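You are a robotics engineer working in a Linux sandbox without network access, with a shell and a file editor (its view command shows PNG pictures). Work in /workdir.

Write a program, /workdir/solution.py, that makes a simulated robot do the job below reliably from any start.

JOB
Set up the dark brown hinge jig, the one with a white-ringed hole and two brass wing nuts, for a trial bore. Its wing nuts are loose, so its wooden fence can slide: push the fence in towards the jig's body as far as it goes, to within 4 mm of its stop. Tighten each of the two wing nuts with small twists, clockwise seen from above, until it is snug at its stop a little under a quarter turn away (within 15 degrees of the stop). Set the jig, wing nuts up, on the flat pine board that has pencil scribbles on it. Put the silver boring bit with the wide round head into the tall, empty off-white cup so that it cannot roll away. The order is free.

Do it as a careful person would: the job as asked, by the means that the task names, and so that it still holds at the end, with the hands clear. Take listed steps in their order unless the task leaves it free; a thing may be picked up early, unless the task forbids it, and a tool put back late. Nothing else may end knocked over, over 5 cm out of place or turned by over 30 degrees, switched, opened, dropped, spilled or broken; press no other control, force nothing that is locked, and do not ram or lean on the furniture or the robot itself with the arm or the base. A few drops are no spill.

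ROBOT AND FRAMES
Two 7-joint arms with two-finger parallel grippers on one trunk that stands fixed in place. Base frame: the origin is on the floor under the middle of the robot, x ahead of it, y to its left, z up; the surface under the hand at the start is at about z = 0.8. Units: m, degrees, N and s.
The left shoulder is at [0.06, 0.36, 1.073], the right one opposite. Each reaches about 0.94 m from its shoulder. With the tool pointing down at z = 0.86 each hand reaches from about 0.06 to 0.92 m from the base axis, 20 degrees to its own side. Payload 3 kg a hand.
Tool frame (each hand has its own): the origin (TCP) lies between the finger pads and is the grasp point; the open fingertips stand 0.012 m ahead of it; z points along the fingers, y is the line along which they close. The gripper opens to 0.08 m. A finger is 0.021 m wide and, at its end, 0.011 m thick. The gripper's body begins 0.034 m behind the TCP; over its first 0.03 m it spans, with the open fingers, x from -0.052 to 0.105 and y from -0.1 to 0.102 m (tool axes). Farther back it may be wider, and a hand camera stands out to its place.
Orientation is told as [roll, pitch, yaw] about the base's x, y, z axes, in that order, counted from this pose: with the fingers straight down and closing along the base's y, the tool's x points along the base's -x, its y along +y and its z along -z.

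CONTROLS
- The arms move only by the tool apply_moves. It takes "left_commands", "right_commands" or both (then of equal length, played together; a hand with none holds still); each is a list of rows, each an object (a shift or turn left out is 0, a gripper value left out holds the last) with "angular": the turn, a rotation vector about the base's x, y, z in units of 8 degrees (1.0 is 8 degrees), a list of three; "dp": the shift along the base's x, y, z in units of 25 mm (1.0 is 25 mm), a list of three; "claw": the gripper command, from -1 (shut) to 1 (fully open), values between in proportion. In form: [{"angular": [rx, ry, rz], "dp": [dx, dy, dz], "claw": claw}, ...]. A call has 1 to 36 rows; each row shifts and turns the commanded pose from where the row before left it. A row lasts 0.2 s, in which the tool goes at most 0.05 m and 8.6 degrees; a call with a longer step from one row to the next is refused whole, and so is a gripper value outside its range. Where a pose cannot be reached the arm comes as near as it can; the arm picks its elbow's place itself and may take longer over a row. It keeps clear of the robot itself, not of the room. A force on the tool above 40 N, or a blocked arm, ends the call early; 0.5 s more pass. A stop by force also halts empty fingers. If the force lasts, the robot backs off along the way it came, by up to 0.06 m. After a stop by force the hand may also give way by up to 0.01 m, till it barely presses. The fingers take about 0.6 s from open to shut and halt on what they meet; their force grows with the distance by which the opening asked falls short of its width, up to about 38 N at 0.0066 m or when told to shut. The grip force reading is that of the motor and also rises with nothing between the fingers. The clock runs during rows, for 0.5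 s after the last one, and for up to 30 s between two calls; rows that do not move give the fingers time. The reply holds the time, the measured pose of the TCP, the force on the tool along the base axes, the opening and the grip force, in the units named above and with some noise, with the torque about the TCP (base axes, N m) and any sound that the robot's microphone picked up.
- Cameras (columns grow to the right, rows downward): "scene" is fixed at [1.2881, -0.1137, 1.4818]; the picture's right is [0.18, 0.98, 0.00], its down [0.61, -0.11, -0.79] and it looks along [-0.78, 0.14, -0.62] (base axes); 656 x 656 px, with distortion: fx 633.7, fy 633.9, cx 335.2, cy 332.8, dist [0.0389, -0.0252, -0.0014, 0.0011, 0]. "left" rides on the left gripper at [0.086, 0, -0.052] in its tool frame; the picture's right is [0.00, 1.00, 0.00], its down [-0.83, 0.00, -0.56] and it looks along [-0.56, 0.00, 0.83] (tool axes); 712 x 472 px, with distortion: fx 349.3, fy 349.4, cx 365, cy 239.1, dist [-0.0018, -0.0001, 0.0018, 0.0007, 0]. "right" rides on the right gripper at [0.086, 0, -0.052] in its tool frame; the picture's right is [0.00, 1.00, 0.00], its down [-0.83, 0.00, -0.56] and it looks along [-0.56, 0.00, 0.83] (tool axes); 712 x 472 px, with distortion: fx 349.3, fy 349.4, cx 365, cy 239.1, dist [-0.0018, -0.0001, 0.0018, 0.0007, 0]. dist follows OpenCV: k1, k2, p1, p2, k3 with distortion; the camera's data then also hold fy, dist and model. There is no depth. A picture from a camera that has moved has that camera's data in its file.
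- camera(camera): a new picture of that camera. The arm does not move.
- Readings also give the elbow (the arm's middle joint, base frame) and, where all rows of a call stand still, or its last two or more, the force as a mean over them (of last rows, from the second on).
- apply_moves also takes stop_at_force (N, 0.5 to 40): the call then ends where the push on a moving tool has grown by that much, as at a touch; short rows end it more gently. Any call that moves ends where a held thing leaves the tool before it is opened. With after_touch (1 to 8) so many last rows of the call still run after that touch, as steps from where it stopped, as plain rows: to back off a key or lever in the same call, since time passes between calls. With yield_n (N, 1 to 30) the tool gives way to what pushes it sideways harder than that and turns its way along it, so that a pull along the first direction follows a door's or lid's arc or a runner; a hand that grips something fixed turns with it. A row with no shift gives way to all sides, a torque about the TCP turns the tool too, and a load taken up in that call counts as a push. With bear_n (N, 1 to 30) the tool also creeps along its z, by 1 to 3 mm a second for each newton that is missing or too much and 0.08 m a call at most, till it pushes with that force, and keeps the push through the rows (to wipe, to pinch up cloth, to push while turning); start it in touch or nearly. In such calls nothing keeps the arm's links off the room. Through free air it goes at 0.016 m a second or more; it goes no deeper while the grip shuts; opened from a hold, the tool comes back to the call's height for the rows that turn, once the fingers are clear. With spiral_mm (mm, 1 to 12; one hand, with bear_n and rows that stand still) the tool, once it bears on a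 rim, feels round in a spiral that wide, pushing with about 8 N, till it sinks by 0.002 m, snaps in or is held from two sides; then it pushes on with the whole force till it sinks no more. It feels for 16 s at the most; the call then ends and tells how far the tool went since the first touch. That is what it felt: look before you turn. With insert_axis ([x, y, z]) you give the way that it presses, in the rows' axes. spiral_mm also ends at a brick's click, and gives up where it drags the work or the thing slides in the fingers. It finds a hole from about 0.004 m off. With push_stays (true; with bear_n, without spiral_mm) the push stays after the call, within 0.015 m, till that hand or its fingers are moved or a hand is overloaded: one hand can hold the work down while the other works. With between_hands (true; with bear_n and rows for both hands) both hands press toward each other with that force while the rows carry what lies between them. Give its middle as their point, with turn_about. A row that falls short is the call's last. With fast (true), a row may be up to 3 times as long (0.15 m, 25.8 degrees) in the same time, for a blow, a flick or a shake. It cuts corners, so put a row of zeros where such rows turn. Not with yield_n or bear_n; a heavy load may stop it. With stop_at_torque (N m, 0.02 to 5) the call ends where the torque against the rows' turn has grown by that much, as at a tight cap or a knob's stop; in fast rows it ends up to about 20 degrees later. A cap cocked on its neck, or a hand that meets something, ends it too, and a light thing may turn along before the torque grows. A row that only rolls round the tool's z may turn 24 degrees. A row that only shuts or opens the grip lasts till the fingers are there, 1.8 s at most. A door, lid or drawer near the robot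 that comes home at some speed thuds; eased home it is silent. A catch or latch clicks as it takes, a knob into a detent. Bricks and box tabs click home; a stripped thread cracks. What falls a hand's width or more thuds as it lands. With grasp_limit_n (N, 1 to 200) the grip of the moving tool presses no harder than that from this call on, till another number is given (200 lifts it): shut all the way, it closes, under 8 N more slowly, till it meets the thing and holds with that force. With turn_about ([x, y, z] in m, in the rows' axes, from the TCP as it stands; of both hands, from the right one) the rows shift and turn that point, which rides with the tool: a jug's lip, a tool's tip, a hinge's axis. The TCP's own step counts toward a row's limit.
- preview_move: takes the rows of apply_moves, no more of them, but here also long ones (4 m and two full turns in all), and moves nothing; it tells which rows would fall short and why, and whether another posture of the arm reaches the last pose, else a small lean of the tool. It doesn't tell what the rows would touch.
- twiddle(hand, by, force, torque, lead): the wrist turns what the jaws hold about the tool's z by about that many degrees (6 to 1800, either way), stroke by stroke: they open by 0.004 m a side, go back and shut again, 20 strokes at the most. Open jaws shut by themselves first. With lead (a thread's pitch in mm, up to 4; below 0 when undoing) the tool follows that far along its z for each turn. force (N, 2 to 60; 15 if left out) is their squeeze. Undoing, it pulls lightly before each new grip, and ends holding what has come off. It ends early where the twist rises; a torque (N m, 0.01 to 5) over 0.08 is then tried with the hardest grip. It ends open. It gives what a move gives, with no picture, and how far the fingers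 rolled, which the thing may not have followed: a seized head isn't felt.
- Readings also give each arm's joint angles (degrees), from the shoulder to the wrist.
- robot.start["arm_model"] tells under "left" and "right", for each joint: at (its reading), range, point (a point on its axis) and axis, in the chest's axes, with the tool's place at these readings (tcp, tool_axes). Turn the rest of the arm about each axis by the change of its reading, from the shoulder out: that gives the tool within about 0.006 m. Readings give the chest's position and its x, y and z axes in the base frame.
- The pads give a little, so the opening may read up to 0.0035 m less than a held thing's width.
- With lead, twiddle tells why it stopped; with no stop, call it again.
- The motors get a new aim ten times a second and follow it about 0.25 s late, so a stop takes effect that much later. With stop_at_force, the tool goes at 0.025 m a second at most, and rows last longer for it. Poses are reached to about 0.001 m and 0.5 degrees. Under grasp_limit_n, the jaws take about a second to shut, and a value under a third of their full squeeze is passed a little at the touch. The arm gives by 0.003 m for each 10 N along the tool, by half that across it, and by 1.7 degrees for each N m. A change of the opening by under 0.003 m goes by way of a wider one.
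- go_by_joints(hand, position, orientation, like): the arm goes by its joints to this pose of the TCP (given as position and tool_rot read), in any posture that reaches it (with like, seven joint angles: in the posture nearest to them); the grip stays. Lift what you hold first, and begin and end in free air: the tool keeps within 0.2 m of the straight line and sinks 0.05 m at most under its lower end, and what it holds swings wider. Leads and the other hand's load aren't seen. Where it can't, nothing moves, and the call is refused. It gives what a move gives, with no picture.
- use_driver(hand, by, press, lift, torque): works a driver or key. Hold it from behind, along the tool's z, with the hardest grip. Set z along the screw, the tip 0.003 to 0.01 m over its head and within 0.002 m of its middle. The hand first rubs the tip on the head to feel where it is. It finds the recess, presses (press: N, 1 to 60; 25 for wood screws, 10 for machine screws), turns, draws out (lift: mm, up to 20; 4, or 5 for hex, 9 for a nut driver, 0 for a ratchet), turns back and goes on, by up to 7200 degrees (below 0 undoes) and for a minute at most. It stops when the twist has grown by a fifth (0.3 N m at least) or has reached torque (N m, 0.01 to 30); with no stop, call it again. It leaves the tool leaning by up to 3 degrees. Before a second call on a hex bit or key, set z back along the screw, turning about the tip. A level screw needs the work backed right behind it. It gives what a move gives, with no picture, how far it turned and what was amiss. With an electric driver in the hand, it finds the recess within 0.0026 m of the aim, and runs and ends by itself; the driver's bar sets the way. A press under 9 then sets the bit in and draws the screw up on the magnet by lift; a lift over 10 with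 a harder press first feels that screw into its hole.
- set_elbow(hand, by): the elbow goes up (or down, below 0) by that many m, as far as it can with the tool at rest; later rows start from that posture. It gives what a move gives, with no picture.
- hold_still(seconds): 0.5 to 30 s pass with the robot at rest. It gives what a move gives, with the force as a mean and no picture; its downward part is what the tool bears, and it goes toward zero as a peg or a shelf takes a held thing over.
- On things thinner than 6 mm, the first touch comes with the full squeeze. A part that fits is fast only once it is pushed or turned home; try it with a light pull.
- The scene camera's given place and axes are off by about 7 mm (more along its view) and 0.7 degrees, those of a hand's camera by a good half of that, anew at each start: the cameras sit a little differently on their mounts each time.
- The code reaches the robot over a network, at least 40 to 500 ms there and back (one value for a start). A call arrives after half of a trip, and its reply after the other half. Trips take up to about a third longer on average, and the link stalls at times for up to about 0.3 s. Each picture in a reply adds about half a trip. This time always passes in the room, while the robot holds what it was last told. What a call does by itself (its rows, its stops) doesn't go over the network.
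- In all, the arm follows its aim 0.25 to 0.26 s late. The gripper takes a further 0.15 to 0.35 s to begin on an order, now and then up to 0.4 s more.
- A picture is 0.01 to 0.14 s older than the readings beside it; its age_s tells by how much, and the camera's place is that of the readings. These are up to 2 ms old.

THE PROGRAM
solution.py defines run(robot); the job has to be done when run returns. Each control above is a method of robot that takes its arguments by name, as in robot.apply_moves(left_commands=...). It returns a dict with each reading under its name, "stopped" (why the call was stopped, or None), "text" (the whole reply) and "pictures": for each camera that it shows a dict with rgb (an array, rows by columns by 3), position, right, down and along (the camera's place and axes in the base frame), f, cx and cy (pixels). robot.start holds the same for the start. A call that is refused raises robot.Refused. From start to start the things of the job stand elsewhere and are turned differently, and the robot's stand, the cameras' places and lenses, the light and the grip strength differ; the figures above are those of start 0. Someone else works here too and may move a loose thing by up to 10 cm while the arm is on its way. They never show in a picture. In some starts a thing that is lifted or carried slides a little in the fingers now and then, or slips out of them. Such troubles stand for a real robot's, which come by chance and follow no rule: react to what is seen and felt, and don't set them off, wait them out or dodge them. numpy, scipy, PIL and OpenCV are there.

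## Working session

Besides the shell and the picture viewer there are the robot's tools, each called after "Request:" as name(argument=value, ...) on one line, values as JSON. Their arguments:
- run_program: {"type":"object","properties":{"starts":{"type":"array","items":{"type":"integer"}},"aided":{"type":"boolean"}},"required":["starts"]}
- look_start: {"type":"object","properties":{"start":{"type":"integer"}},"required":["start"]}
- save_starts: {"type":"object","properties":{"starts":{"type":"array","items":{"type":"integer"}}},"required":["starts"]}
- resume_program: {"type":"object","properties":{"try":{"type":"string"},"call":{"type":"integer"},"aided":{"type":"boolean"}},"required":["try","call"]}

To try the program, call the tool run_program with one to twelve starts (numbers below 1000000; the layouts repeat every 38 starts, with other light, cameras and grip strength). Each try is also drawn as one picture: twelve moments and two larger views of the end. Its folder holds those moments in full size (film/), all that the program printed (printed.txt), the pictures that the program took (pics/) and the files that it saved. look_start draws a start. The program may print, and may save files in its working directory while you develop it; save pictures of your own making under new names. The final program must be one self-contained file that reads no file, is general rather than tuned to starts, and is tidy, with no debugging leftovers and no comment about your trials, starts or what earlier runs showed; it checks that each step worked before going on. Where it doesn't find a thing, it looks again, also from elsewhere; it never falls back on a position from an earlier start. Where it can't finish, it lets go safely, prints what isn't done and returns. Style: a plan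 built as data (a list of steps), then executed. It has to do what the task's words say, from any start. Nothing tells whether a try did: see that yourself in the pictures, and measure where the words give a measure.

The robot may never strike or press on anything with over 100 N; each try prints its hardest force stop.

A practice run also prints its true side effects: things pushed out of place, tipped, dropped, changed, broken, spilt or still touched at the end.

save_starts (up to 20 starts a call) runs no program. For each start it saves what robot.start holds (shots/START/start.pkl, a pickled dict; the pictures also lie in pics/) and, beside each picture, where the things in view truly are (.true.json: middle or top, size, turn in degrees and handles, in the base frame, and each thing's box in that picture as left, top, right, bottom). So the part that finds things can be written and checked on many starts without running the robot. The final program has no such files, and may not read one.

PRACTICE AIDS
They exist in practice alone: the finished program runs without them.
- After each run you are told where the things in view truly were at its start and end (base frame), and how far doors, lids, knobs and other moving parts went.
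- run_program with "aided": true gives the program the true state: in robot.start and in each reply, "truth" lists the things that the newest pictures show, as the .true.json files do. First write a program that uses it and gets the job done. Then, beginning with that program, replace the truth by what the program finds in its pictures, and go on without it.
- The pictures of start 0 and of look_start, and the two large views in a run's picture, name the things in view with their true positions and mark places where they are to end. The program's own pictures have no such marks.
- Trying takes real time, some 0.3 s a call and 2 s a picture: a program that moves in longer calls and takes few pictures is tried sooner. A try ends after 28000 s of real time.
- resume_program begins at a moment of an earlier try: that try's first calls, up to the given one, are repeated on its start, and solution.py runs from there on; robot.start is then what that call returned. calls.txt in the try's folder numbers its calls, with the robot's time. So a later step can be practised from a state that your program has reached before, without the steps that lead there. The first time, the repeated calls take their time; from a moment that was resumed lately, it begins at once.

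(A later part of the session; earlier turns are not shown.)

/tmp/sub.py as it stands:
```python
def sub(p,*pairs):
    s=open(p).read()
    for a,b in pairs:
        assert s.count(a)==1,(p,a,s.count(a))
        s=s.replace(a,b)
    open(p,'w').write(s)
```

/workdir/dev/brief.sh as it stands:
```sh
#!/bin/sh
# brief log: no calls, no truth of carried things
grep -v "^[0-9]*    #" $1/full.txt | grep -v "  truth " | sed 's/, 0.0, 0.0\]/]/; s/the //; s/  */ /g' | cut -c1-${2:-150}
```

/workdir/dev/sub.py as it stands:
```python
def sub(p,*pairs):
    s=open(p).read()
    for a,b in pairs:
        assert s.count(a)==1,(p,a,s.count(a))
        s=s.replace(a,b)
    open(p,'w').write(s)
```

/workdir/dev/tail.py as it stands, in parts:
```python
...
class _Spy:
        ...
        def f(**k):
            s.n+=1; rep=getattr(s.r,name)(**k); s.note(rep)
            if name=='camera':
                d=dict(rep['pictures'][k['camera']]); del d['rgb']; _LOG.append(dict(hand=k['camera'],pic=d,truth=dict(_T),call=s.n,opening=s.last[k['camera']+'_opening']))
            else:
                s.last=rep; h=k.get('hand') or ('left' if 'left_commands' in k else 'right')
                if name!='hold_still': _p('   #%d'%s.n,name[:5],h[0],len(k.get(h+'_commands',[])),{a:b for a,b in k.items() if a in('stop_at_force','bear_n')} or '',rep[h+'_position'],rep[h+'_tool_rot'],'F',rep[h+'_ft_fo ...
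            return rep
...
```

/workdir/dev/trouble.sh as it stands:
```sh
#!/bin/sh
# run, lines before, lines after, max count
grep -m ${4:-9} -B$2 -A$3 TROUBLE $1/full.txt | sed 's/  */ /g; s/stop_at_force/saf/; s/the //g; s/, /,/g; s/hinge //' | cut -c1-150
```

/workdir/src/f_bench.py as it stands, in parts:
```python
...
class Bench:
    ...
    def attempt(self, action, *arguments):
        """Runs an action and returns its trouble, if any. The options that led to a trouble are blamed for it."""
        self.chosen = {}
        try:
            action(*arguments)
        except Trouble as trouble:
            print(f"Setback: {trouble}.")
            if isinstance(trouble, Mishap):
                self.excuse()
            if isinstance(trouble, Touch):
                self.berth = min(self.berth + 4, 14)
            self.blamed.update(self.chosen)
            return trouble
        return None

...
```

Request:
run_program(starts=[310,311,312,313,314,315])

```text
start 310: the program ran to its end; ended at 714 s after 283 calls; force stops 0; side effects: none; picture: runs/042_start310/film.png
truly, at the start (base frame, m): jig fence middle [0.65, -0.181, 0.813], slid to 0.02 (shut 0.0, open 0.02); jig right wing cam middle [0.62, -0.251, 0.833], turned to 80.0 degrees (shut 0.0, open 80.0); jig left wing cam middle [0.715, -0.221, 0.833], turned to 80.0 degrees (shut 0.0, open 80.0); hinge boring jig middle [0.673, -0.254, 0.812], turned -162.0 degrees; pencil-marked pine board middle [0.438, 0.047, 0.809], turned -83.0 degrees; hinge cup bit middle [0.497, -0.361, 0.818], turned -104.0 degrees; mixing cup middle [0.313, 0.205, 0.845], turned 169.0 degrees; steel nail middle [0.615, 0.06, 0.846], slid to 0.0 (shut -0.012, open 0.02); copper nail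 middle [0.615, 0.19, 0.846], slid to 0.0 (shut -0.012, open 0.02); pine block with nails middle [0.615, 0.12, 0.819], turned -90.0 degrees; sander switch middle [0.755, 0.159, 0.857], slid to 0.0 (shut 0.0, open 0.016); left long clamp screw handle middle [0.701, -0.368, 0.852], turned to 0.0 degrees (shut -3888.0, open 216.0); cordless palm sander middle [0.79, 0.167, 0.855], turned -90.0 degrees; left long clamp clutch tab middle [0.739, -0.333, 0.853], turned to -0.0 degrees (shut 0.0, open 9.0); battery pack middle [0.79, 0.233, 0.866], turned -90.0 degrees; left long clamp sliding jaw middle [0.754, -0.316, 0.853], slid to 0.8765 (shut 0.068, open 1.0)
truly, at the end (base frame, m): jig fence middle [0.391, 0.046, 0.832], slid to -0.0 (shut 0.0, open 0.02); jig right wing cam middle [0.427, -0.005, 0.852], turned to 2.8 degrees (shut 0.0, open 80.0); jig left wing cam middle [0.43, 0.095, 0.852], turned to 2.8 degrees (shut 0.0, open 80.0); hinge boring jig middle [0.448, 0.044, 0.831], turned -91.0 degrees; pencil-marked pine board middle [0.438, 0.047, 0.809], turned -83.0 degrees; hinge cup bit middle [0.301, 0.204, 0.844], turned -108.0 degrees; mixing cup middle [0.314, 0.204, 0.845], turned 169.0 degrees
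truly, parts that move: jig fence slides from 0 (shut) to 20 (open) mm: 20 at the start, -0 to 20 on the way, -0 at the end; jig right wing cam turns from 0 (shut) to 80 (open) degrees: 80 at the start, 2.8 to 80 on the way, 2.8 at the end; jig left wing cam turns from 0 (shut) to 80 (open) degrees: 80 at the start, 2.8 to 80 on the way, 2.8 at the end; steel nail slides from -12 (shut) to 20 (open) mm: 0 at the start, 0 to 0 on the way, 0 at the end; copper nail slides from -12 (shut) to 20 (open) mm: 0 at the start, 0 to 0 on the way, 0 at the end; sander switch slides from 0 (shut) to 16 (open) mm: 0 at the start, 0 to 0 on the way, 0 at the end; left long clamp screw handle turns from -3888 (shut) to 216 (open) degrees: 0 at the start, 0 to 0 on the way, 0 at the end; left long clamp clutch tab turns from 0 (shut) to 9 (open) degrees: -0 at the start, -0 to -0 on the way, -0 at the end
Done: the boring bit is in the cup; the jig is on the board with its fence in; the first wing nut is snug; the second wing nut is snug.
714 real 959 cpu 253

start 311: the program ran to its end; ended at 618 s after 225 calls; force stops 0; side effects: none; picture: runs/042_start311/film.png
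truly, at the start (base frame, m): jig fence middle [0.849, 0.046, 0.813], slid to 0.02 (shut 0.0, open 0.02); jig right wing cam middle [0.909, -0.001, 0.833], turned to 80.0 degrees (shut 0.0, open 80.0); jig left wing cam middle [0.903, 0.099, 0.833], turned to 80.0 degrees (shut 0.0, open 80.0); hinge boring jig middle [0.925, 0.05, 0.812], turned -87.0 degrees; pencil-marked pine board middle [0.456, -0.122, 0.809], turned 20.0 degrees; hinge cup bit middle [0.331, -0.405, 0.818], turned -117.0 degrees; mixing cup middle [0.377, 0.265, 0.845], turned 37.0 degrees; left long clamp screw handle middle [0.651, -0.218, 0.852], turned to 0.0 degrees (shut -3888.0, open 216.0); left long clamp clutch tab middle [0.689, -0.183, 0.853], turned to -0.0 degrees (shut 0.0, open 9.0); sander switch middle [0.705, 0.309, 0.857], slid to 0.0 (shut 0.0, open 0.016); left long clamp sliding jaw middle [0.704, -0.166, 0.853], slid to 0.8765 (shut 0.068, open 1.0); battery pack middle [0.74, 0.383, 0.866], turned -90.0 degrees; cordless palm sander middle [0.74, 0.317, 0.855], turned -90.0 degrees; copper nail middle [0.565, 0.34, 0.846], slid to 0.0 (shut -0.012, open 0.02); steel nail middle [0.565, 0.21, 0.846], slid to 0.0 (shut -0.012, open 0.02); pine block with nails middle [0.565, 0.27, 0.819], turned -90.0 degrees
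truly, at the end (base frame, m): jig fence middle [0.457, -0.052, 0.832], slid to 0.0002 (shut 0.0, open 0.02); jig right wing cam middle [0.422, -0.103, 0.852], turned to 4.4 degrees (shut 0.0, open 80.0); jig left wing cam middle [0.516, -0.071, 0.852], turned to 2.9 degrees (shut 0.0, open 80.0); hinge boring jig middle [0.475, -0.105, 0.831], turned -162.0 degrees; pencil-marked pine board middle [0.456, -0.122, 0.809], turned 20.0 degrees; hinge cup bit middle [0.373, 0.268, 0.844], turned 169.0 degrees; mixing cup middle [0.377, 0.265, 0.845], turned 36.0 degrees; battery pack middle [0.525, -0.856, 0.826], turned -90.0 degrees; pine scrap middle [0.59, -0.73, 0.809], turned -20.0 degrees
truly, parts that move: jig fence slides from 0 (shut) to 20 (open) mm: 20 at the start, -0 to 20 on the way, 0.2 at the end; jig right wing cam turns from 0 (shut) to 80 (open) degrees: 80 at the start, 4.4 to 80 on the way, 4.4 at the end; jig left wing cam turns from 0 (shut) to 80 (open) degrees: 80 at the start, 2.9 to 80 on the way, 2.9 at the end; left long clamp screw handle turns from -3888 (shut) to 216 (open) degrees: 0 at the start, 0 to 0 on the way, 0 at the end; left long clamp clutch tab turns from 0 (shut) to 9 (open) degrees: -0 at the start, -0 to -0 on the way, -0 at the end; sander switch slides from 0 (shut) to 16 (open) mm: 0 at the start, 0 to 0 on the way, 0 at the end; left long clamp sliding jaw slides from 68 (shut) to 1000 (open) mm: 876.5 at the start, 876.5 to 876.5 on the way, 876.5 at the end; copper nail slides from -12 (shut) to 20 (open) mm: 0 at the start, 0 to 0 on the way, 0 at the end
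Setback: the hinge jig slipped out of the left hand.
Done: the boring bit is in the cup; the jig is on the board with its fence in; the first wing nut is snug; the second wing nut is snug.
618 real 806 cpu 178

start 312: the program ran to its end; ended at 670 s after 262 calls; force stops 0; side effects: none; picture: runs/042_start312/film.png
truly, at the start (base frame, m): jig fence middle [0.781, 0.124, 0.813], slid to 0.02 (shut 0.0, open 0.02); jig right wing cam middle [0.741, 0.189, 0.833], turned to 80.0 degrees (shut 0.0, open 80.0); jig left wing cam middle [0.711, 0.093, 0.833], turned to 80.0 degrees (shut 0.0, open 80.0); hinge boring jig middle [0.708, 0.147, 0.812], turned 73.0 degrees; pencil-marked pine board middle [0.358, 0.019, 0.809], turned 117.0 degrees; hinge cup bit middle [0.297, -0.343, 0.818], turned -122.0 degrees; mixing cup middle [0.506, 0.23, 0.845], turned 81.0 degrees; steel nail middle [0.615, 0.36, 0.846], slid to 0.0 (shut -0.012, open 0.02); left long clamp screw handle middle [0.701, -0.068, 0.852], turned to 0.0 degrees (shut -3888.0, open 216.0); left long clamp clutch tab middle [0.739, -0.033, 0.853], turned to -0.0 degrees (shut 0.0, open 9.0); left long clamp swivel pad middle [0.808, -0.074, 0.852], slid to 0.0 (shut -0.027, open 0.002); pine block with nails middle [0.615, 0.42, 0.819], turned -90.0 degrees; right long clamp screw handle middle [0.706, -0.377, 0.852], turned to -0.0 degrees (shut -3024.0, open 1080.0); left long clamp sliding jaw middle [0.754, -0.016, 0.853], slid to 0.8765 (shut 0.068, open 1.0); copper nail middle [0.615, 0.49, 0.846], slid to 0.0 (shut -0.012, open 0.02); sander switch middle [0.755, 0.459, 0.857], slid to 0.0 (shut 0.0, open 0.016)
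truly, at the end (base frame, m): jig fence middle [0.407, 0.04, 0.832], slid to 0.0 (shut 0.0, open 0.02); jig right wing cam middle [0.354, 0.073, 0.852], turned to 1.8 degrees (shut 0.0, open 80.0); jig left wing cam middle [0.391, -0.02, 0.852], turned to 0.9 degrees (shut 0.0, open 80.0); hinge boring jig middle [0.355, 0.02, 0.831], turned 112.0 degrees; pencil-marked pine board middle [0.358, 0.019, 0.809], turned 117.0 degrees; hinge cup bit middle [0.502, 0.23, 0.844], turned 172.0 degrees; mixing cup middle [0.506, 0.23, 0.845], turned 81.0 degrees; battery pack middle [0.574, -0.706, 0.826], turned -90.0 degrees; pine scrap middle [0.61, 0.65, 0.809], turned -120.0 degrees; brass screw middle [0.605, -0.89, 0.85], turned to 0.0 degrees (shut -1800.0, open 2520.0)
truly, parts that move: jig fence slides from 0 (shut) to 20 (open) mm: 20 at the start, -0 to 20 on the way, 0 at the end; jig right wing cam turns from 0 (shut) to 80 (open) degrees: 80 at the start, 1.8 to 80 on the way, 1.8 at the end; jig left wing cam turns from 0 (shut) to 80 (open) degrees: 80 at the start, 0.9 to 80 on the way, 0.9 at the end; steel nail slides from -12 (shut) to 20 (open) mm: 0 at the start, 0 to 0 on the way, 0 at the end; left long clamp screw handle turns from -3888 (shut) to 216 (open) degrees: 0 at the start, 0 to 0 on the way, 0 at the end; left long clamp clutch tab turns from 0 (shut) to 9 (open) degrees: -0 at the start, -0 to -0 on the way, -0 at the end; left long clamp swivel pad slides from -27 (shut) to 2 (open) mm: 0 at the start, 0 to 0 on the way, 0 at the end; right long clamp screw handle turns from -3024 (shut) to 1080 (open) degrees: -0 at the start, -0 to -0 on the way, -0 at the end
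Done: the boring bit is in the cup; the jig is on the board with its fence in; the first wing nut is snug; the second wing nut is snug.
669 real 882 cpu 242

start 313: the program ran to its end; ended at 766 s after 303 calls; force stops 0; side effects: none; picture: runs/042_start313/film.png
truly, at the start (base frame, m): jig fence middle [0.824, -0.088, 0.813], slid to 0.02 (shut 0.0, open 0.02); jig right wing cam middle [0.883, -0.04, 0.833], turned to 80.0 degrees (shut 0.0, open 80.0); jig left wing cam middle [0.784, -0.022, 0.833], turned to 80.0 degrees (shut 0.0, open 80.0); hinge boring jig middle [0.837, -0.013, 0.812], turned -10.0 degrees; pencil-marked pine board middle [0.352, 0.017, 0.809], turned -22.0 degrees; hinge cup bit middle [0.438, -0.235, 0.818], turned 129.0 degrees; mixing cup middle [0.383, 0.375, 0.845], turned 75.0 degrees; left long clamp screw handle middle [0.651, -0.268, 0.852], turned to 0.0 degrees (shut -3888.0, open 216.0); left long clamp clutch tab middle [0.689, -0.233, 0.853], turned to -0.0 degrees (shut 0.0, open 9.0); left long clamp sliding jaw middle [0.703, -0.216, 0.853], slid to 0.8765 (shut 0.068, open 1.0); left long clamp swivel pad middle [0.758, -0.274, 0.852], slid to 0.0 (shut -0.027, open 0.002); copper nail middle [0.565, 0.29, 0.846], slid to 0.0 (shut -0.012, open 0.02); sander switch middle [0.705, 0.259, 0.857], slid to 0.0 (shut 0.0, open 0.016); battery pack middle [0.74, 0.333, 0.866], turned -90.0 degrees; cordless palm sander middle [0.74, 0.266, 0.855], turned -90.0 degrees; steel nail middle [0.565, 0.16, 0.846], slid to 0.0 (shut -0.012, open 0.02)
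truly, at the end (base frame, m): jig fence middle [0.33, -0.034, 0.832], slid to 0.0 (shut 0.0, open 0.02); jig right wing cam middle [0.392, -0.029, 0.852], turned to 1.1 degrees (shut 0.0, open 80.0); jig left wing cam middle [0.307, 0.024, 0.852], turned to 5.7 degrees (shut 0.0, open 80.0); hinge boring jig middle [0.36, 0.013, 0.831], turned -32.0 degrees; pencil-marked pine board middle [0.352, 0.017, 0.809], turned -22.0 degrees; hinge cup bit middle [0.378, 0.383, 0.844], turned 159.0 degrees; mixing cup middle [0.383, 0.372, 0.845], turned 79.0 degrees; battery pack middle [0.524, -0.906, 0.826], turned -90.0 degrees; pine scrap middle [0.59, -0.78, 0.809], turned -20.0 degrees
truly, parts that move: jig fence slides from 0 (shut) to 20 (open) mm: 20 at the start, -0 to 20 on the way, 0 at the end; jig right wing cam turns from 0 (shut) to 80 (open) degrees: 80 at the start, 1.1 to 80 on the way, 1.1 at the end; jig left wing cam turns from 0 (shut) to 80 (open) degrees: 80 at the start, 5.7 to 80 on the way, 5.7 at the end; left long clamp screw handle turns from -3888 (shut) to 216 (open) degrees: 0 at the start, 0 to 0 on the way, 0 at the end; left long clamp clutch tab turns from 0 (shut) to 9 (open) degrees: -0 at the start, -0 to -0 on the way, -0 at the end; left long clamp sliding jaw slides from 68 (shut) to 1000 (open) mm: 876.5 at the start, 876.5 to 876.5 on the way, 876.5 at the end; left long clamp swivel pad slides from -27 (shut) to 2 (open) mm: 0 at the start, 0 to 0 on the way, 0 at the end; copper nail slides from -12 (shut) to 20 (open) mm: 0 at the start, 0 to 0 on the way, 0 at the end
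Setback: the right hand was stopped on its way.
Setback: the hinge jig slipped out of the left hand.
Done: the boring bit is in the cup; the jig is on the board with its fence in; the first wing nut is snug; the second wing nut is snug.
766 real 1013 cpu 283

start 314: the program ran to its end; ended at 545 s after 224 calls; force stops 0; side effects: none; picture: runs/042_start314/film.png
truly, at the start (base frame, m): jig fence middle [0.925, 0.184, 0.813], slid to 0.02 (shut 0.0, open 0.02); jig right wing cam middle [0.958, 0.252, 0.833], turned to 80.0 degrees (shut 0.0, open 80.0); jig left wing cam middle [0.862, 0.225, 0.833], turned to 80.0 degrees (shut 0.0, open 80.0); hinge boring jig middle [0.905, 0.257, 0.812], turned 16.0 degrees; pencil-marked pine board middle [0.394, 0.153, 0.809], turned -158.0 degrees; hinge cup bit middle [0.389, -0.039, 0.818], turned -177.0 degrees; mixing cup middle [0.444, 0.329, 0.845], turned 39.0 degrees; left long clamp screw handle middle [0.651, -0.018, 0.852], turned to 0.0 degrees (shut -3888.0, open 216.0); left long clamp clutch tab middle [0.689, 0.017, 0.853], turned to -0.0 degrees (shut 0.0, open 9.0); left long clamp sliding jaw middle [0.704, 0.034, 0.853], slid to 0.8765 (shut 0.068, open 1.0); steel nail middle [0.565, 0.41, 0.846], slid to 0.0 (shut -0.012, open 0.02); left long clamp swivel pad middle [0.758, -0.024, 0.852], slid to 0.0 (shut -0.027, open 0.002); copper nail middle [0.565, 0.54, 0.846], slid to 0.0 (shut -0.012, open 0.02); pine block with nails middle [0.565, 0.47, 0.819], turned -90.0 degrees; sander switch middle [0.705, 0.509, 0.857], slid to 0.0 (shut 0.0, open 0.016); corner block middle [0.834, -0.034, 0.838], turned -90.0 degrees
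truly, at the end (base frame, m): jig fence middle [0.413, 0.104, 0.832], slid to 0.0 (shut 0.0, open 0.02); jig right wing cam middle [0.455, 0.15, 0.852], turned to 5.8 degrees (shut 0.0, open 80.0); jig left wing cam middle [0.357, 0.131, 0.852], turned to 2.3 degrees (shut 0.0, open 80.0); hinge boring jig middle [0.402, 0.159, 0.831], turned 11.0 degrees; pencil-marked pine board middle [0.394, 0.153, 0.809], turned -158.0 degrees; hinge cup bit middle [0.44, 0.324, 0.844], turned -127.0 degrees; mixing cup middle [0.444, 0.329, 0.845], turned 39.0 degrees; battery pack middle [0.524, -0.656, 0.826], turned -90.0 degrees; brass screw middle [0.555, -0.84, 0.85], turned to 0.0 degrees (shut -1800.0, open 2520.0); pine scrap middle [0.56, 0.7, 0.809], turned -120.0 degrees; copper nail middle [0.565, 0.54, 0.846], slid to 0.0 (shut -0.012, open 0.02); driver trigger middle [0.624, -0.672, 0.826], slid to -0.0 (shut 0.0, open 0.008); cordless driver middle [0.618, -0.66, 0.826], turned -90.0 degrees; pine block with screws middle [0.555, -0.9, 0.819], turned -90.0 degrees
truly, parts that move: jig fence slides from 0 (shut) to 20 (open) mm: 20 at the start, -0 to 20 on the way, 0 at the end; jig right wing cam turns from 0 (shut) to 80 (open) degrees: 80 at the start, 5.8 to 80 on the way, 5.8 at the end; jig left wing cam turns from 0 (shut) to 80 (open) degrees: 80 at the start, 2.3 to 80 on the way, 2.3 at the end; left long clamp screw handle turns from -3888 (shut) to 216 (open) degrees: 0 at the start, 0 to 0 on the way, 0 at the end; left long clamp clutch tab turns from 0 (shut) to 9 (open) degrees: -0 at the start, -0 to -0 on the way, -0 at the end; left long clamp sliding jaw slides from 68 (shut) to 1000 (open) mm: 876.5 at the start, 876.5 to 876.5 on the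 way, 876.5 at the end; steel nail slides from -12 (shut) to 20 (open) mm: 0 at the start, 0 to 0 on the way, 0 at the end; left long clamp swivel pad slides from -27 (shut) to 2 (open) mm: 0 at the start, 0 to 0 on the way, 0 at the end
Done: the boring bit is in the cup; the jig is on the board with its fence in; the first wing nut is snug; the second wing nut is snug.
545 real 736 cpu 187

start 315: the program ran to its end; ended at 642 s after 267 calls; force stops 0; side effects: none; picture: runs/042_start315/film.png
truly, at the start (base frame, m): jig fence middle [0.625, -0.042, 0.813], slid to 0.02 (shut 0.0, open 0.02); jig right wing cam middle [0.684, -0.09, 0.833], turned to 80.0 degrees (shut 0.0, open 80.0); jig left wing cam middle [0.68, 0.01, 0.833], turned to 80.0 degrees (shut 0.0, open 80.0); hinge boring jig middle [0.701, -0.039, 0.812], turned -88.0 degrees; pencil-marked pine board middle [0.412, -0.155, 0.809], turned -14.0 degrees; hinge cup bit middle [0.364, -0.388, 0.818], turned -11.0 degrees; mixing cup middle [0.382, 0.356, 0.845], turned 12.0 degrees; steel nail middle [0.615, 0.26, 0.846], slid to 0.0 (shut -0.012, open 0.02); sander switch middle [0.755, 0.359, 0.857], slid to 0.0 (shut 0.0, open 0.016); copper nail middle [0.615, 0.39, 0.846], slid to 0.0 (shut -0.012, open 0.02); pine block with nails middle [0.615, 0.32, 0.819], turned -90.0 degrees; cordless palm sander middle [0.79, 0.366, 0.855], turned -90.0 degrees; right long clamp screw handle middle [0.706, -0.477, 0.852], turned to -0.0 degrees (shut -3024.0, open 1080.0); battery pack middle [0.79, 0.433, 0.866], turned -90.0 degrees; left long clamp screw handle middle [0.701, -0.168, 0.852], turned to 0.0 degrees (shut -3888.0, open 216.0); sander pad middle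 [0.79, 0.35, 0.808], turned to 0.0 degrees (shut 0.0, open 360.0)
truly, at the end (base frame, m): jig fence middle [0.396, -0.205, 0.832], slid to 0.0 (shut 0.0, open 0.02); jig right wing cam middle [0.455, -0.186, 0.852], turned to 0.4 degrees (shut 0.0, open 80.0); jig left wing cam middle [0.361, -0.153, 0.852], turned to 1.4 degrees (shut 0.0, open 80.0); hinge boring jig middle [0.414, -0.152, 0.831], turned -19.0 degrees; pencil-marked pine board middle [0.412, -0.155, 0.809], turned -14.0 degrees; hinge cup bit middle [0.376, 0.359, 0.844], turned -169.0 degrees; mixing cup middle [0.382, 0.356, 0.845], turned 12.0 degrees; battery pack middle [0.574, -0.806, 0.826], turned -90.0 degrees
truly, parts that move: jig fence slides from 0 (shut) to 20 (open) mm: 20 at the start, -0 to 20 on the way, 0 at the end; jig right wing cam turns from 0 (shut) to 80 (open) degrees: 80 at the start, 0.4 to 80 on the way, 0.4 at the end; jig left wing cam turns from 0 (shut) to 80 (open) degrees: 80 at the start, 1.4 to 80 on the way, 1.4 at the end; steel nail slides from -12 (shut) to 20 (open) mm: 0 at the start, 0 to 0 on the way, 0 at the end; sander switch slides from 0 (shut) to 16 (open) mm: 0 at the start, 0 to 0 on the way, 0 at the end; copper nail slides from -12 (shut) to 20 (open) mm: 0 at the start, 0 to 0 on the way, 0 at the end; right long clamp screw handle turns from -3024 (shut) to 1080 (open) degrees: -0 at the start, -0 to -0 on the way, -0 at the end; left long clamp screw handle turns from -3888 (shut) to 216 (open) degrees: 0 at the start, 0 to 0 on the way, 0 at the end
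Done: the boring bit is in the cup; the jig is on the board with its fence in; the first wing nut is snug; the second wing nut is snug.
642 real 872 cpu 233
```

```bash
cd /workdir; sh dev/trouble.sh runs/042_start313 7 1; echo; sh dev/trouble.sh runs/042_start311 5 1; for r in runs/04[12]_*; do echo $r $(grep "see the boring" $r/full.txt | awk '{print $6}') / $(grep "see the tall" $r/full.txt | awk '{print $NF}') / $(grep "choose the boring\|choose the hinge\|choose the scrib\|choose the wing" $r/full.txt | awk '{print $(NF-2)}'); done
```

```text
113 see boring bit 0.30 [0.456,-0.258,0.816,128.501,9.0,0.0] 
113 choose boring bit [1,0] of (2,82) 1.23 first 1.35
139 #59 apply r 1 [0.4993,-0.2815,1.007] [17.9,10.2,59.9] F [0.7,-0.2,0.7] o 0.026 
141 #60 go_by r 0 [0.4452,-0.2438,0.9545] [-0.2,0.1,128.6] F [-0.7,0.7,0.9] o 0.026 
142 #61 apply r 3 [0.4453,-0.2437,0.9018] [0.0,0.0,128.4] F [0.0,0.4,0.0] o 0.026 
145 #62 apply r 11 {'saf': 6} [0.4442,-0.2433,0.849] [0.0,0.0,128.4] F [-0.3,-0.3,-0.4] o 0.026 
147 #63 apply r 8 {'saf': 6} [0.445,-0.2449,0.8229] [0.0,0.0,128.5] F [0.4,0.7,0.6] o 0.026 stopped in row 8 (right hand): force on tool changed by as
147 TROUBLE right hand was stopped on its way
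148 #64 apply r 1 [0.445,-0.2449,0.8231] [0.1,0.0,128.5] F [0.1,1.0,1.3] o 0.032 
--
508 #191 apply l 1 [0.7615,0.0345,0.8302] [0.1,-0.1,13.1] F [-2.4,0.9,1.6] o 0.0532 
509 #192 apply l 1 [0.7615,0.0344,0.8302] [0.1,-0.1,13.1] F [0.8,0.4,0.4] o 0.0635 
510 #193 apply l 3 {'saf': 8} [0.762,0.0345,0.8181] [0.1,-0.1,13.1] F [-0.2,-0.3,0.2] o 0.0635 
512 #194 apply l 1 [0.7618,0.0339,0.8181] [0.1,-0.1,13.1] F [-0.7,0.9,1.8] o 0.0536 
512 ACTION set_jig_on_board
512 choose scribbled board [52] of (72,) 0.12 first 1.26
515 #195 apply l 9 {'saf': 14} [0.7619,0.0334,0.8598] [0.1,-0.1,13.1] F [0.2,0.9,0.2] o 0.0 stopped in row 9 (left hand): held thing left tool; comman
515 TROUBLE jig slipped out of left hand
516 #196 apply l 1 [0.7619,0.0335,0.8596] [0.1,-0.1,13.1] F [0.1,0.3,0.1] o 0.0061 

420 #147 apply l 1 [0.7306,0.0478,0.8193] [-0.1,0.3,-92.7] F [-1.2,0.8,1.3] o 0.054 
420 ACTION set_jig_on_board
420 choose scribbled board [56] of (72,) 0.43 first 1.10
424 #148 apply l 9 {'saf': 14} [0.7296,0.0474,0.8628] [-0.1,0.0,-92.7] F [0.3,-0.5,-3.8] o 0.054 
438 #149 apply l 24 {'saf': 10} [0.4486,-0.0707,0.905] [0.0,0.0,-153.9] F [-0.3,1.0,-0.4] o 0.0 stopped in row 23 (left hand): held thing left tool; c
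438 TROUBLE jig slipped out of left hand
440 #150 apply l 1 [0.4489,-0.0706,0.9048] [0.0,0.0,-153.9] F [-0.1,0.2,0.9] o 0.0059 
runs/041_start306 0.26 / 0.091 0.511 0.524 / 0.35 1.62 0.71 1.23 0.17 1.09 0.05 1.32 0.04 1.57 0.16 0.10 0.12
runs/041_start307 0.24 / 0.137 0.579 0.592 / 0.11 1.50 0.55 1.15 0.04 1.25 0.06 1.31 0.04 1.67 0.17 0.12 0.08
runs/041_start308 0.33 0.40 0.33 / 0.078 0.497 0.494 / 1.29 3.37 0.14 0.19 0.19 0.19 0.14 0.14 0.10 0.13 0.10
runs/041_start309 0.29 / 0.126 0.537 0.597 / 0.90 1.10 0.11 1.06 0.22 0.33 0.33 0.10 0.16 0.23
runs/042_start310 0.32 / 0.119 0.498 0.482 / 1.27 1.30 0.74 1.19 0.52 1.05 0.37 1.05 0.36 0.19 0.15 0.20 35.16
runs/042_start311 0.33 / 0.094 0.517 0.518 / 2.97 2.05 1.52 0.49 0.49 0.43 0.18 0.15
runs/042_start312 0.34 / 0.081 0.462 0.497 / 2.61 1.04 0.05 1.02 0.11 1.03 0.04 0.19 0.19 0.21 0.16 0.11
runs/042_start313 0.30 0.40 0.29 / 0.082 0.520 0.497 / 1.23 0.78 1.42 0.55 1.20 0.27 0.33 0.33 0.12 0.13 0.13 0.12 0.06 0.17
runs/042_start314 0.27 / 0.083 0.493 0.487 / 0.16 1.37 0.41 0.24 0.24 0.16 0.14 0.10
runs/042_start315 0.39 / 0.108 0.546 0.550 / 2.95 1.62 1.37 1.02 0.02 1.02 0.02 0.18 0.18 0.22 0.27 0.09
```

```bash
cd /workdir; sh dev/brief.sh runs/042_start313 110 | grep "boring"; sh dev/brief.sh runs/042_start310 120 | tail -14; ls runs/042_start310/relief* | sort -V | tail -3; python3 -c "
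import cv2,glob,numpy as np
fs=sorted(glob.glob('runs/042_start310/relief*.png'),key=lambda f:int(f.split('relief')[1][:-4]))
cv2.imwrite('/tmp/m.png',np.vstack([cv2.imread(f) for f in (fs[-5],fs[-3])]))"
```

```text
113 see boring bit 0.30 [0.456, -0.258, 0.816, 128.501, 9.0, 0.0] 
113 choose boring bit [1, 0] of (2, 82) 1.23 first 1.35
161 see boring bit 0.40 [0.447, -0.324, 0.816, 111.477, 9.0, 0.0] 
186 see boring bit 0.29 [0.448, -0.323, 0.816, 111.975, 9.0, 0.0] 
186 choose boring bit [0, 0] of (2, 82) 0.78 first 0.78
515 ACTION set_jig_on_board
515 choose scribbled board [52] of (72,) 0.15 first 1.80
538 glance scribbled board 0.43 moved 1.5 
561 see hinge jig 0.71 [0.445, 0.047, 0.819, 277.066] gap 0.0000 wings [80.0, 79.0] true [None, None, None] 
561 ACTION tighten
561 choose wing nut [0, 0] of (2, 2) 0.20 first 0.20
589 glance hinge jig 0.65 moved 1.3 
624 see hinge jig 0.74 [0.444, 0.045, 0.819, 272.768] gap 0.0000 wings [3.0, 79.0] true [None, None, None] 
624 ACTION tighten
624 choose wing nut [1, 1] of (2, 2) 35.16 first 41.81
655 glance hinge jig 0.60 moved 1.0 
692 see hinge jig 0.74 [0.448, 0.044, 0.819, 268.554] gap 0.0000 wings [3.0, 3.0] true [None, None, None] 
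709 see tall cup 0.70 [0.314, 0.204, 0.8, -14.975] clutter 0.482 
714 real 959 cpu 253
runs/042_start310/relief21.png
runs/042_start310/relief22.png
runs/042_start310/relief23.png
```

View /tmp/m.png

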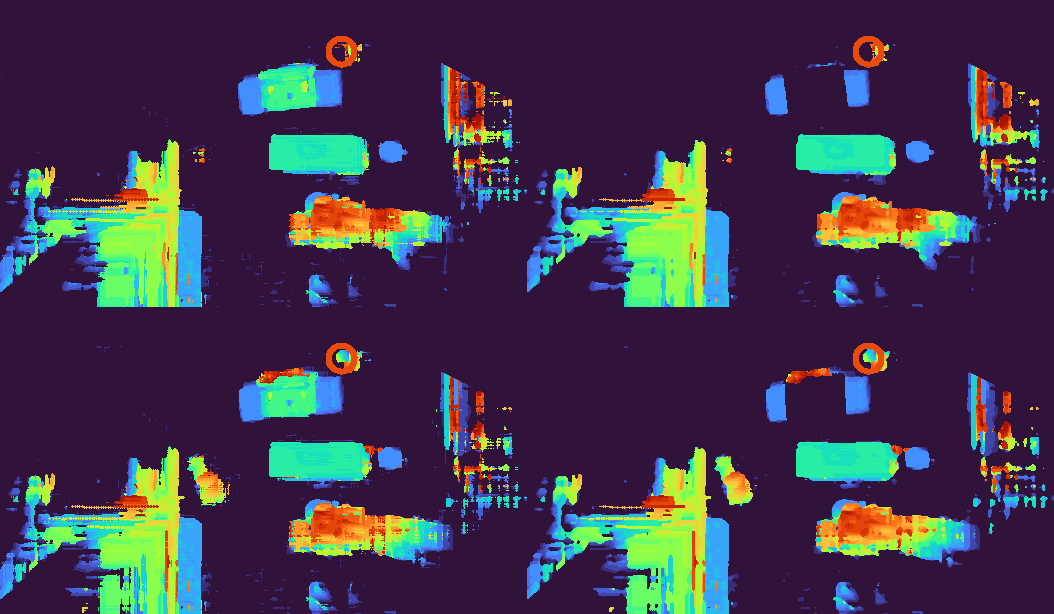

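```bash
cd /workdir; cat > /tmp/e.py <<'E'
import sys; sys.path.insert(0,'/tmp')
from sub import sub
sub('src/f_bench.py',
('''        """Runs an action and returns its trouble, if any. The options that led to a trouble are blamed for it."""
''','''        """Runs an action and returns its trouble, if any; a measurement that cannot be worked out is one too.

        The options that led to a trouble are blamed for it.
        """
'''),
('''        except Trouble as trouble:
''','''        except (Trouble, ValueError, cv2.error) as trouble:
'''))
E
python3 /tmp/e.py; ./build.sh; cp -r src dev/src_043; grep -n "open(\|truth\|pickle\|print(" solution.py | grep -v "arm.open\|self.open\|taker.open\|giver.open"; tail -52 solution.py | head -14; md5sum solution.py; rm -rf runs/0[0-2]*/pics
```

```text
1589 solution.py
312:    def open(self, opening):
632:def jig_footprint(gap, z):
638:    return np.vstack([jig_footprint(gap, 0.0), jig_footprint(gap, 0.026)] + blades)
967:            print(f"Setback: {trouble}.")
1351:    costs = relief.clash(carried(jig_footprint(0, 0.011), origins, axes))
1362:    footprints = placed(jig_footprint(gap, 0.012), sight.pose) + shifts[:, None]
1412:        footprint = placed(jig_footprint(fence_gap(*sight), 0.006), sight.pose)
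1587:        print(f"Not done: {goal}.")
1589:        print("Done: " + "; ".join(step.goal for step in PLAN) + ".")
    return wing_slack(wing, *bench.find(JIG)) <= 8


# -------------------------------------------------------------------------------------------------------- plan

Step = namedtuple("Step", "goal actions checks")

PLAN = [
    Step("the boring bit is in the cup", [pick_up_bit, hand_over_bit, lower_bit_into_cup], [bit_is_in_cup]),
    Step("the jig is on the board with its fence in", [slide_jig_clear, push_fence_in, set_jig_on_board],
         [fence_is_in, jig_is_on_board]),
    Step("the first wing nut is snug", [partial(tighten, WINGS[0])], [partial(is_snug, WINGS[0])]),
    Step("the second wing nut is snug", [partial(tighten, WINGS[1])], [partial(is_snug, WINGS[1])]),
]
c68d95648f927bd6cdae80b8377ed2ad  solution.py
```

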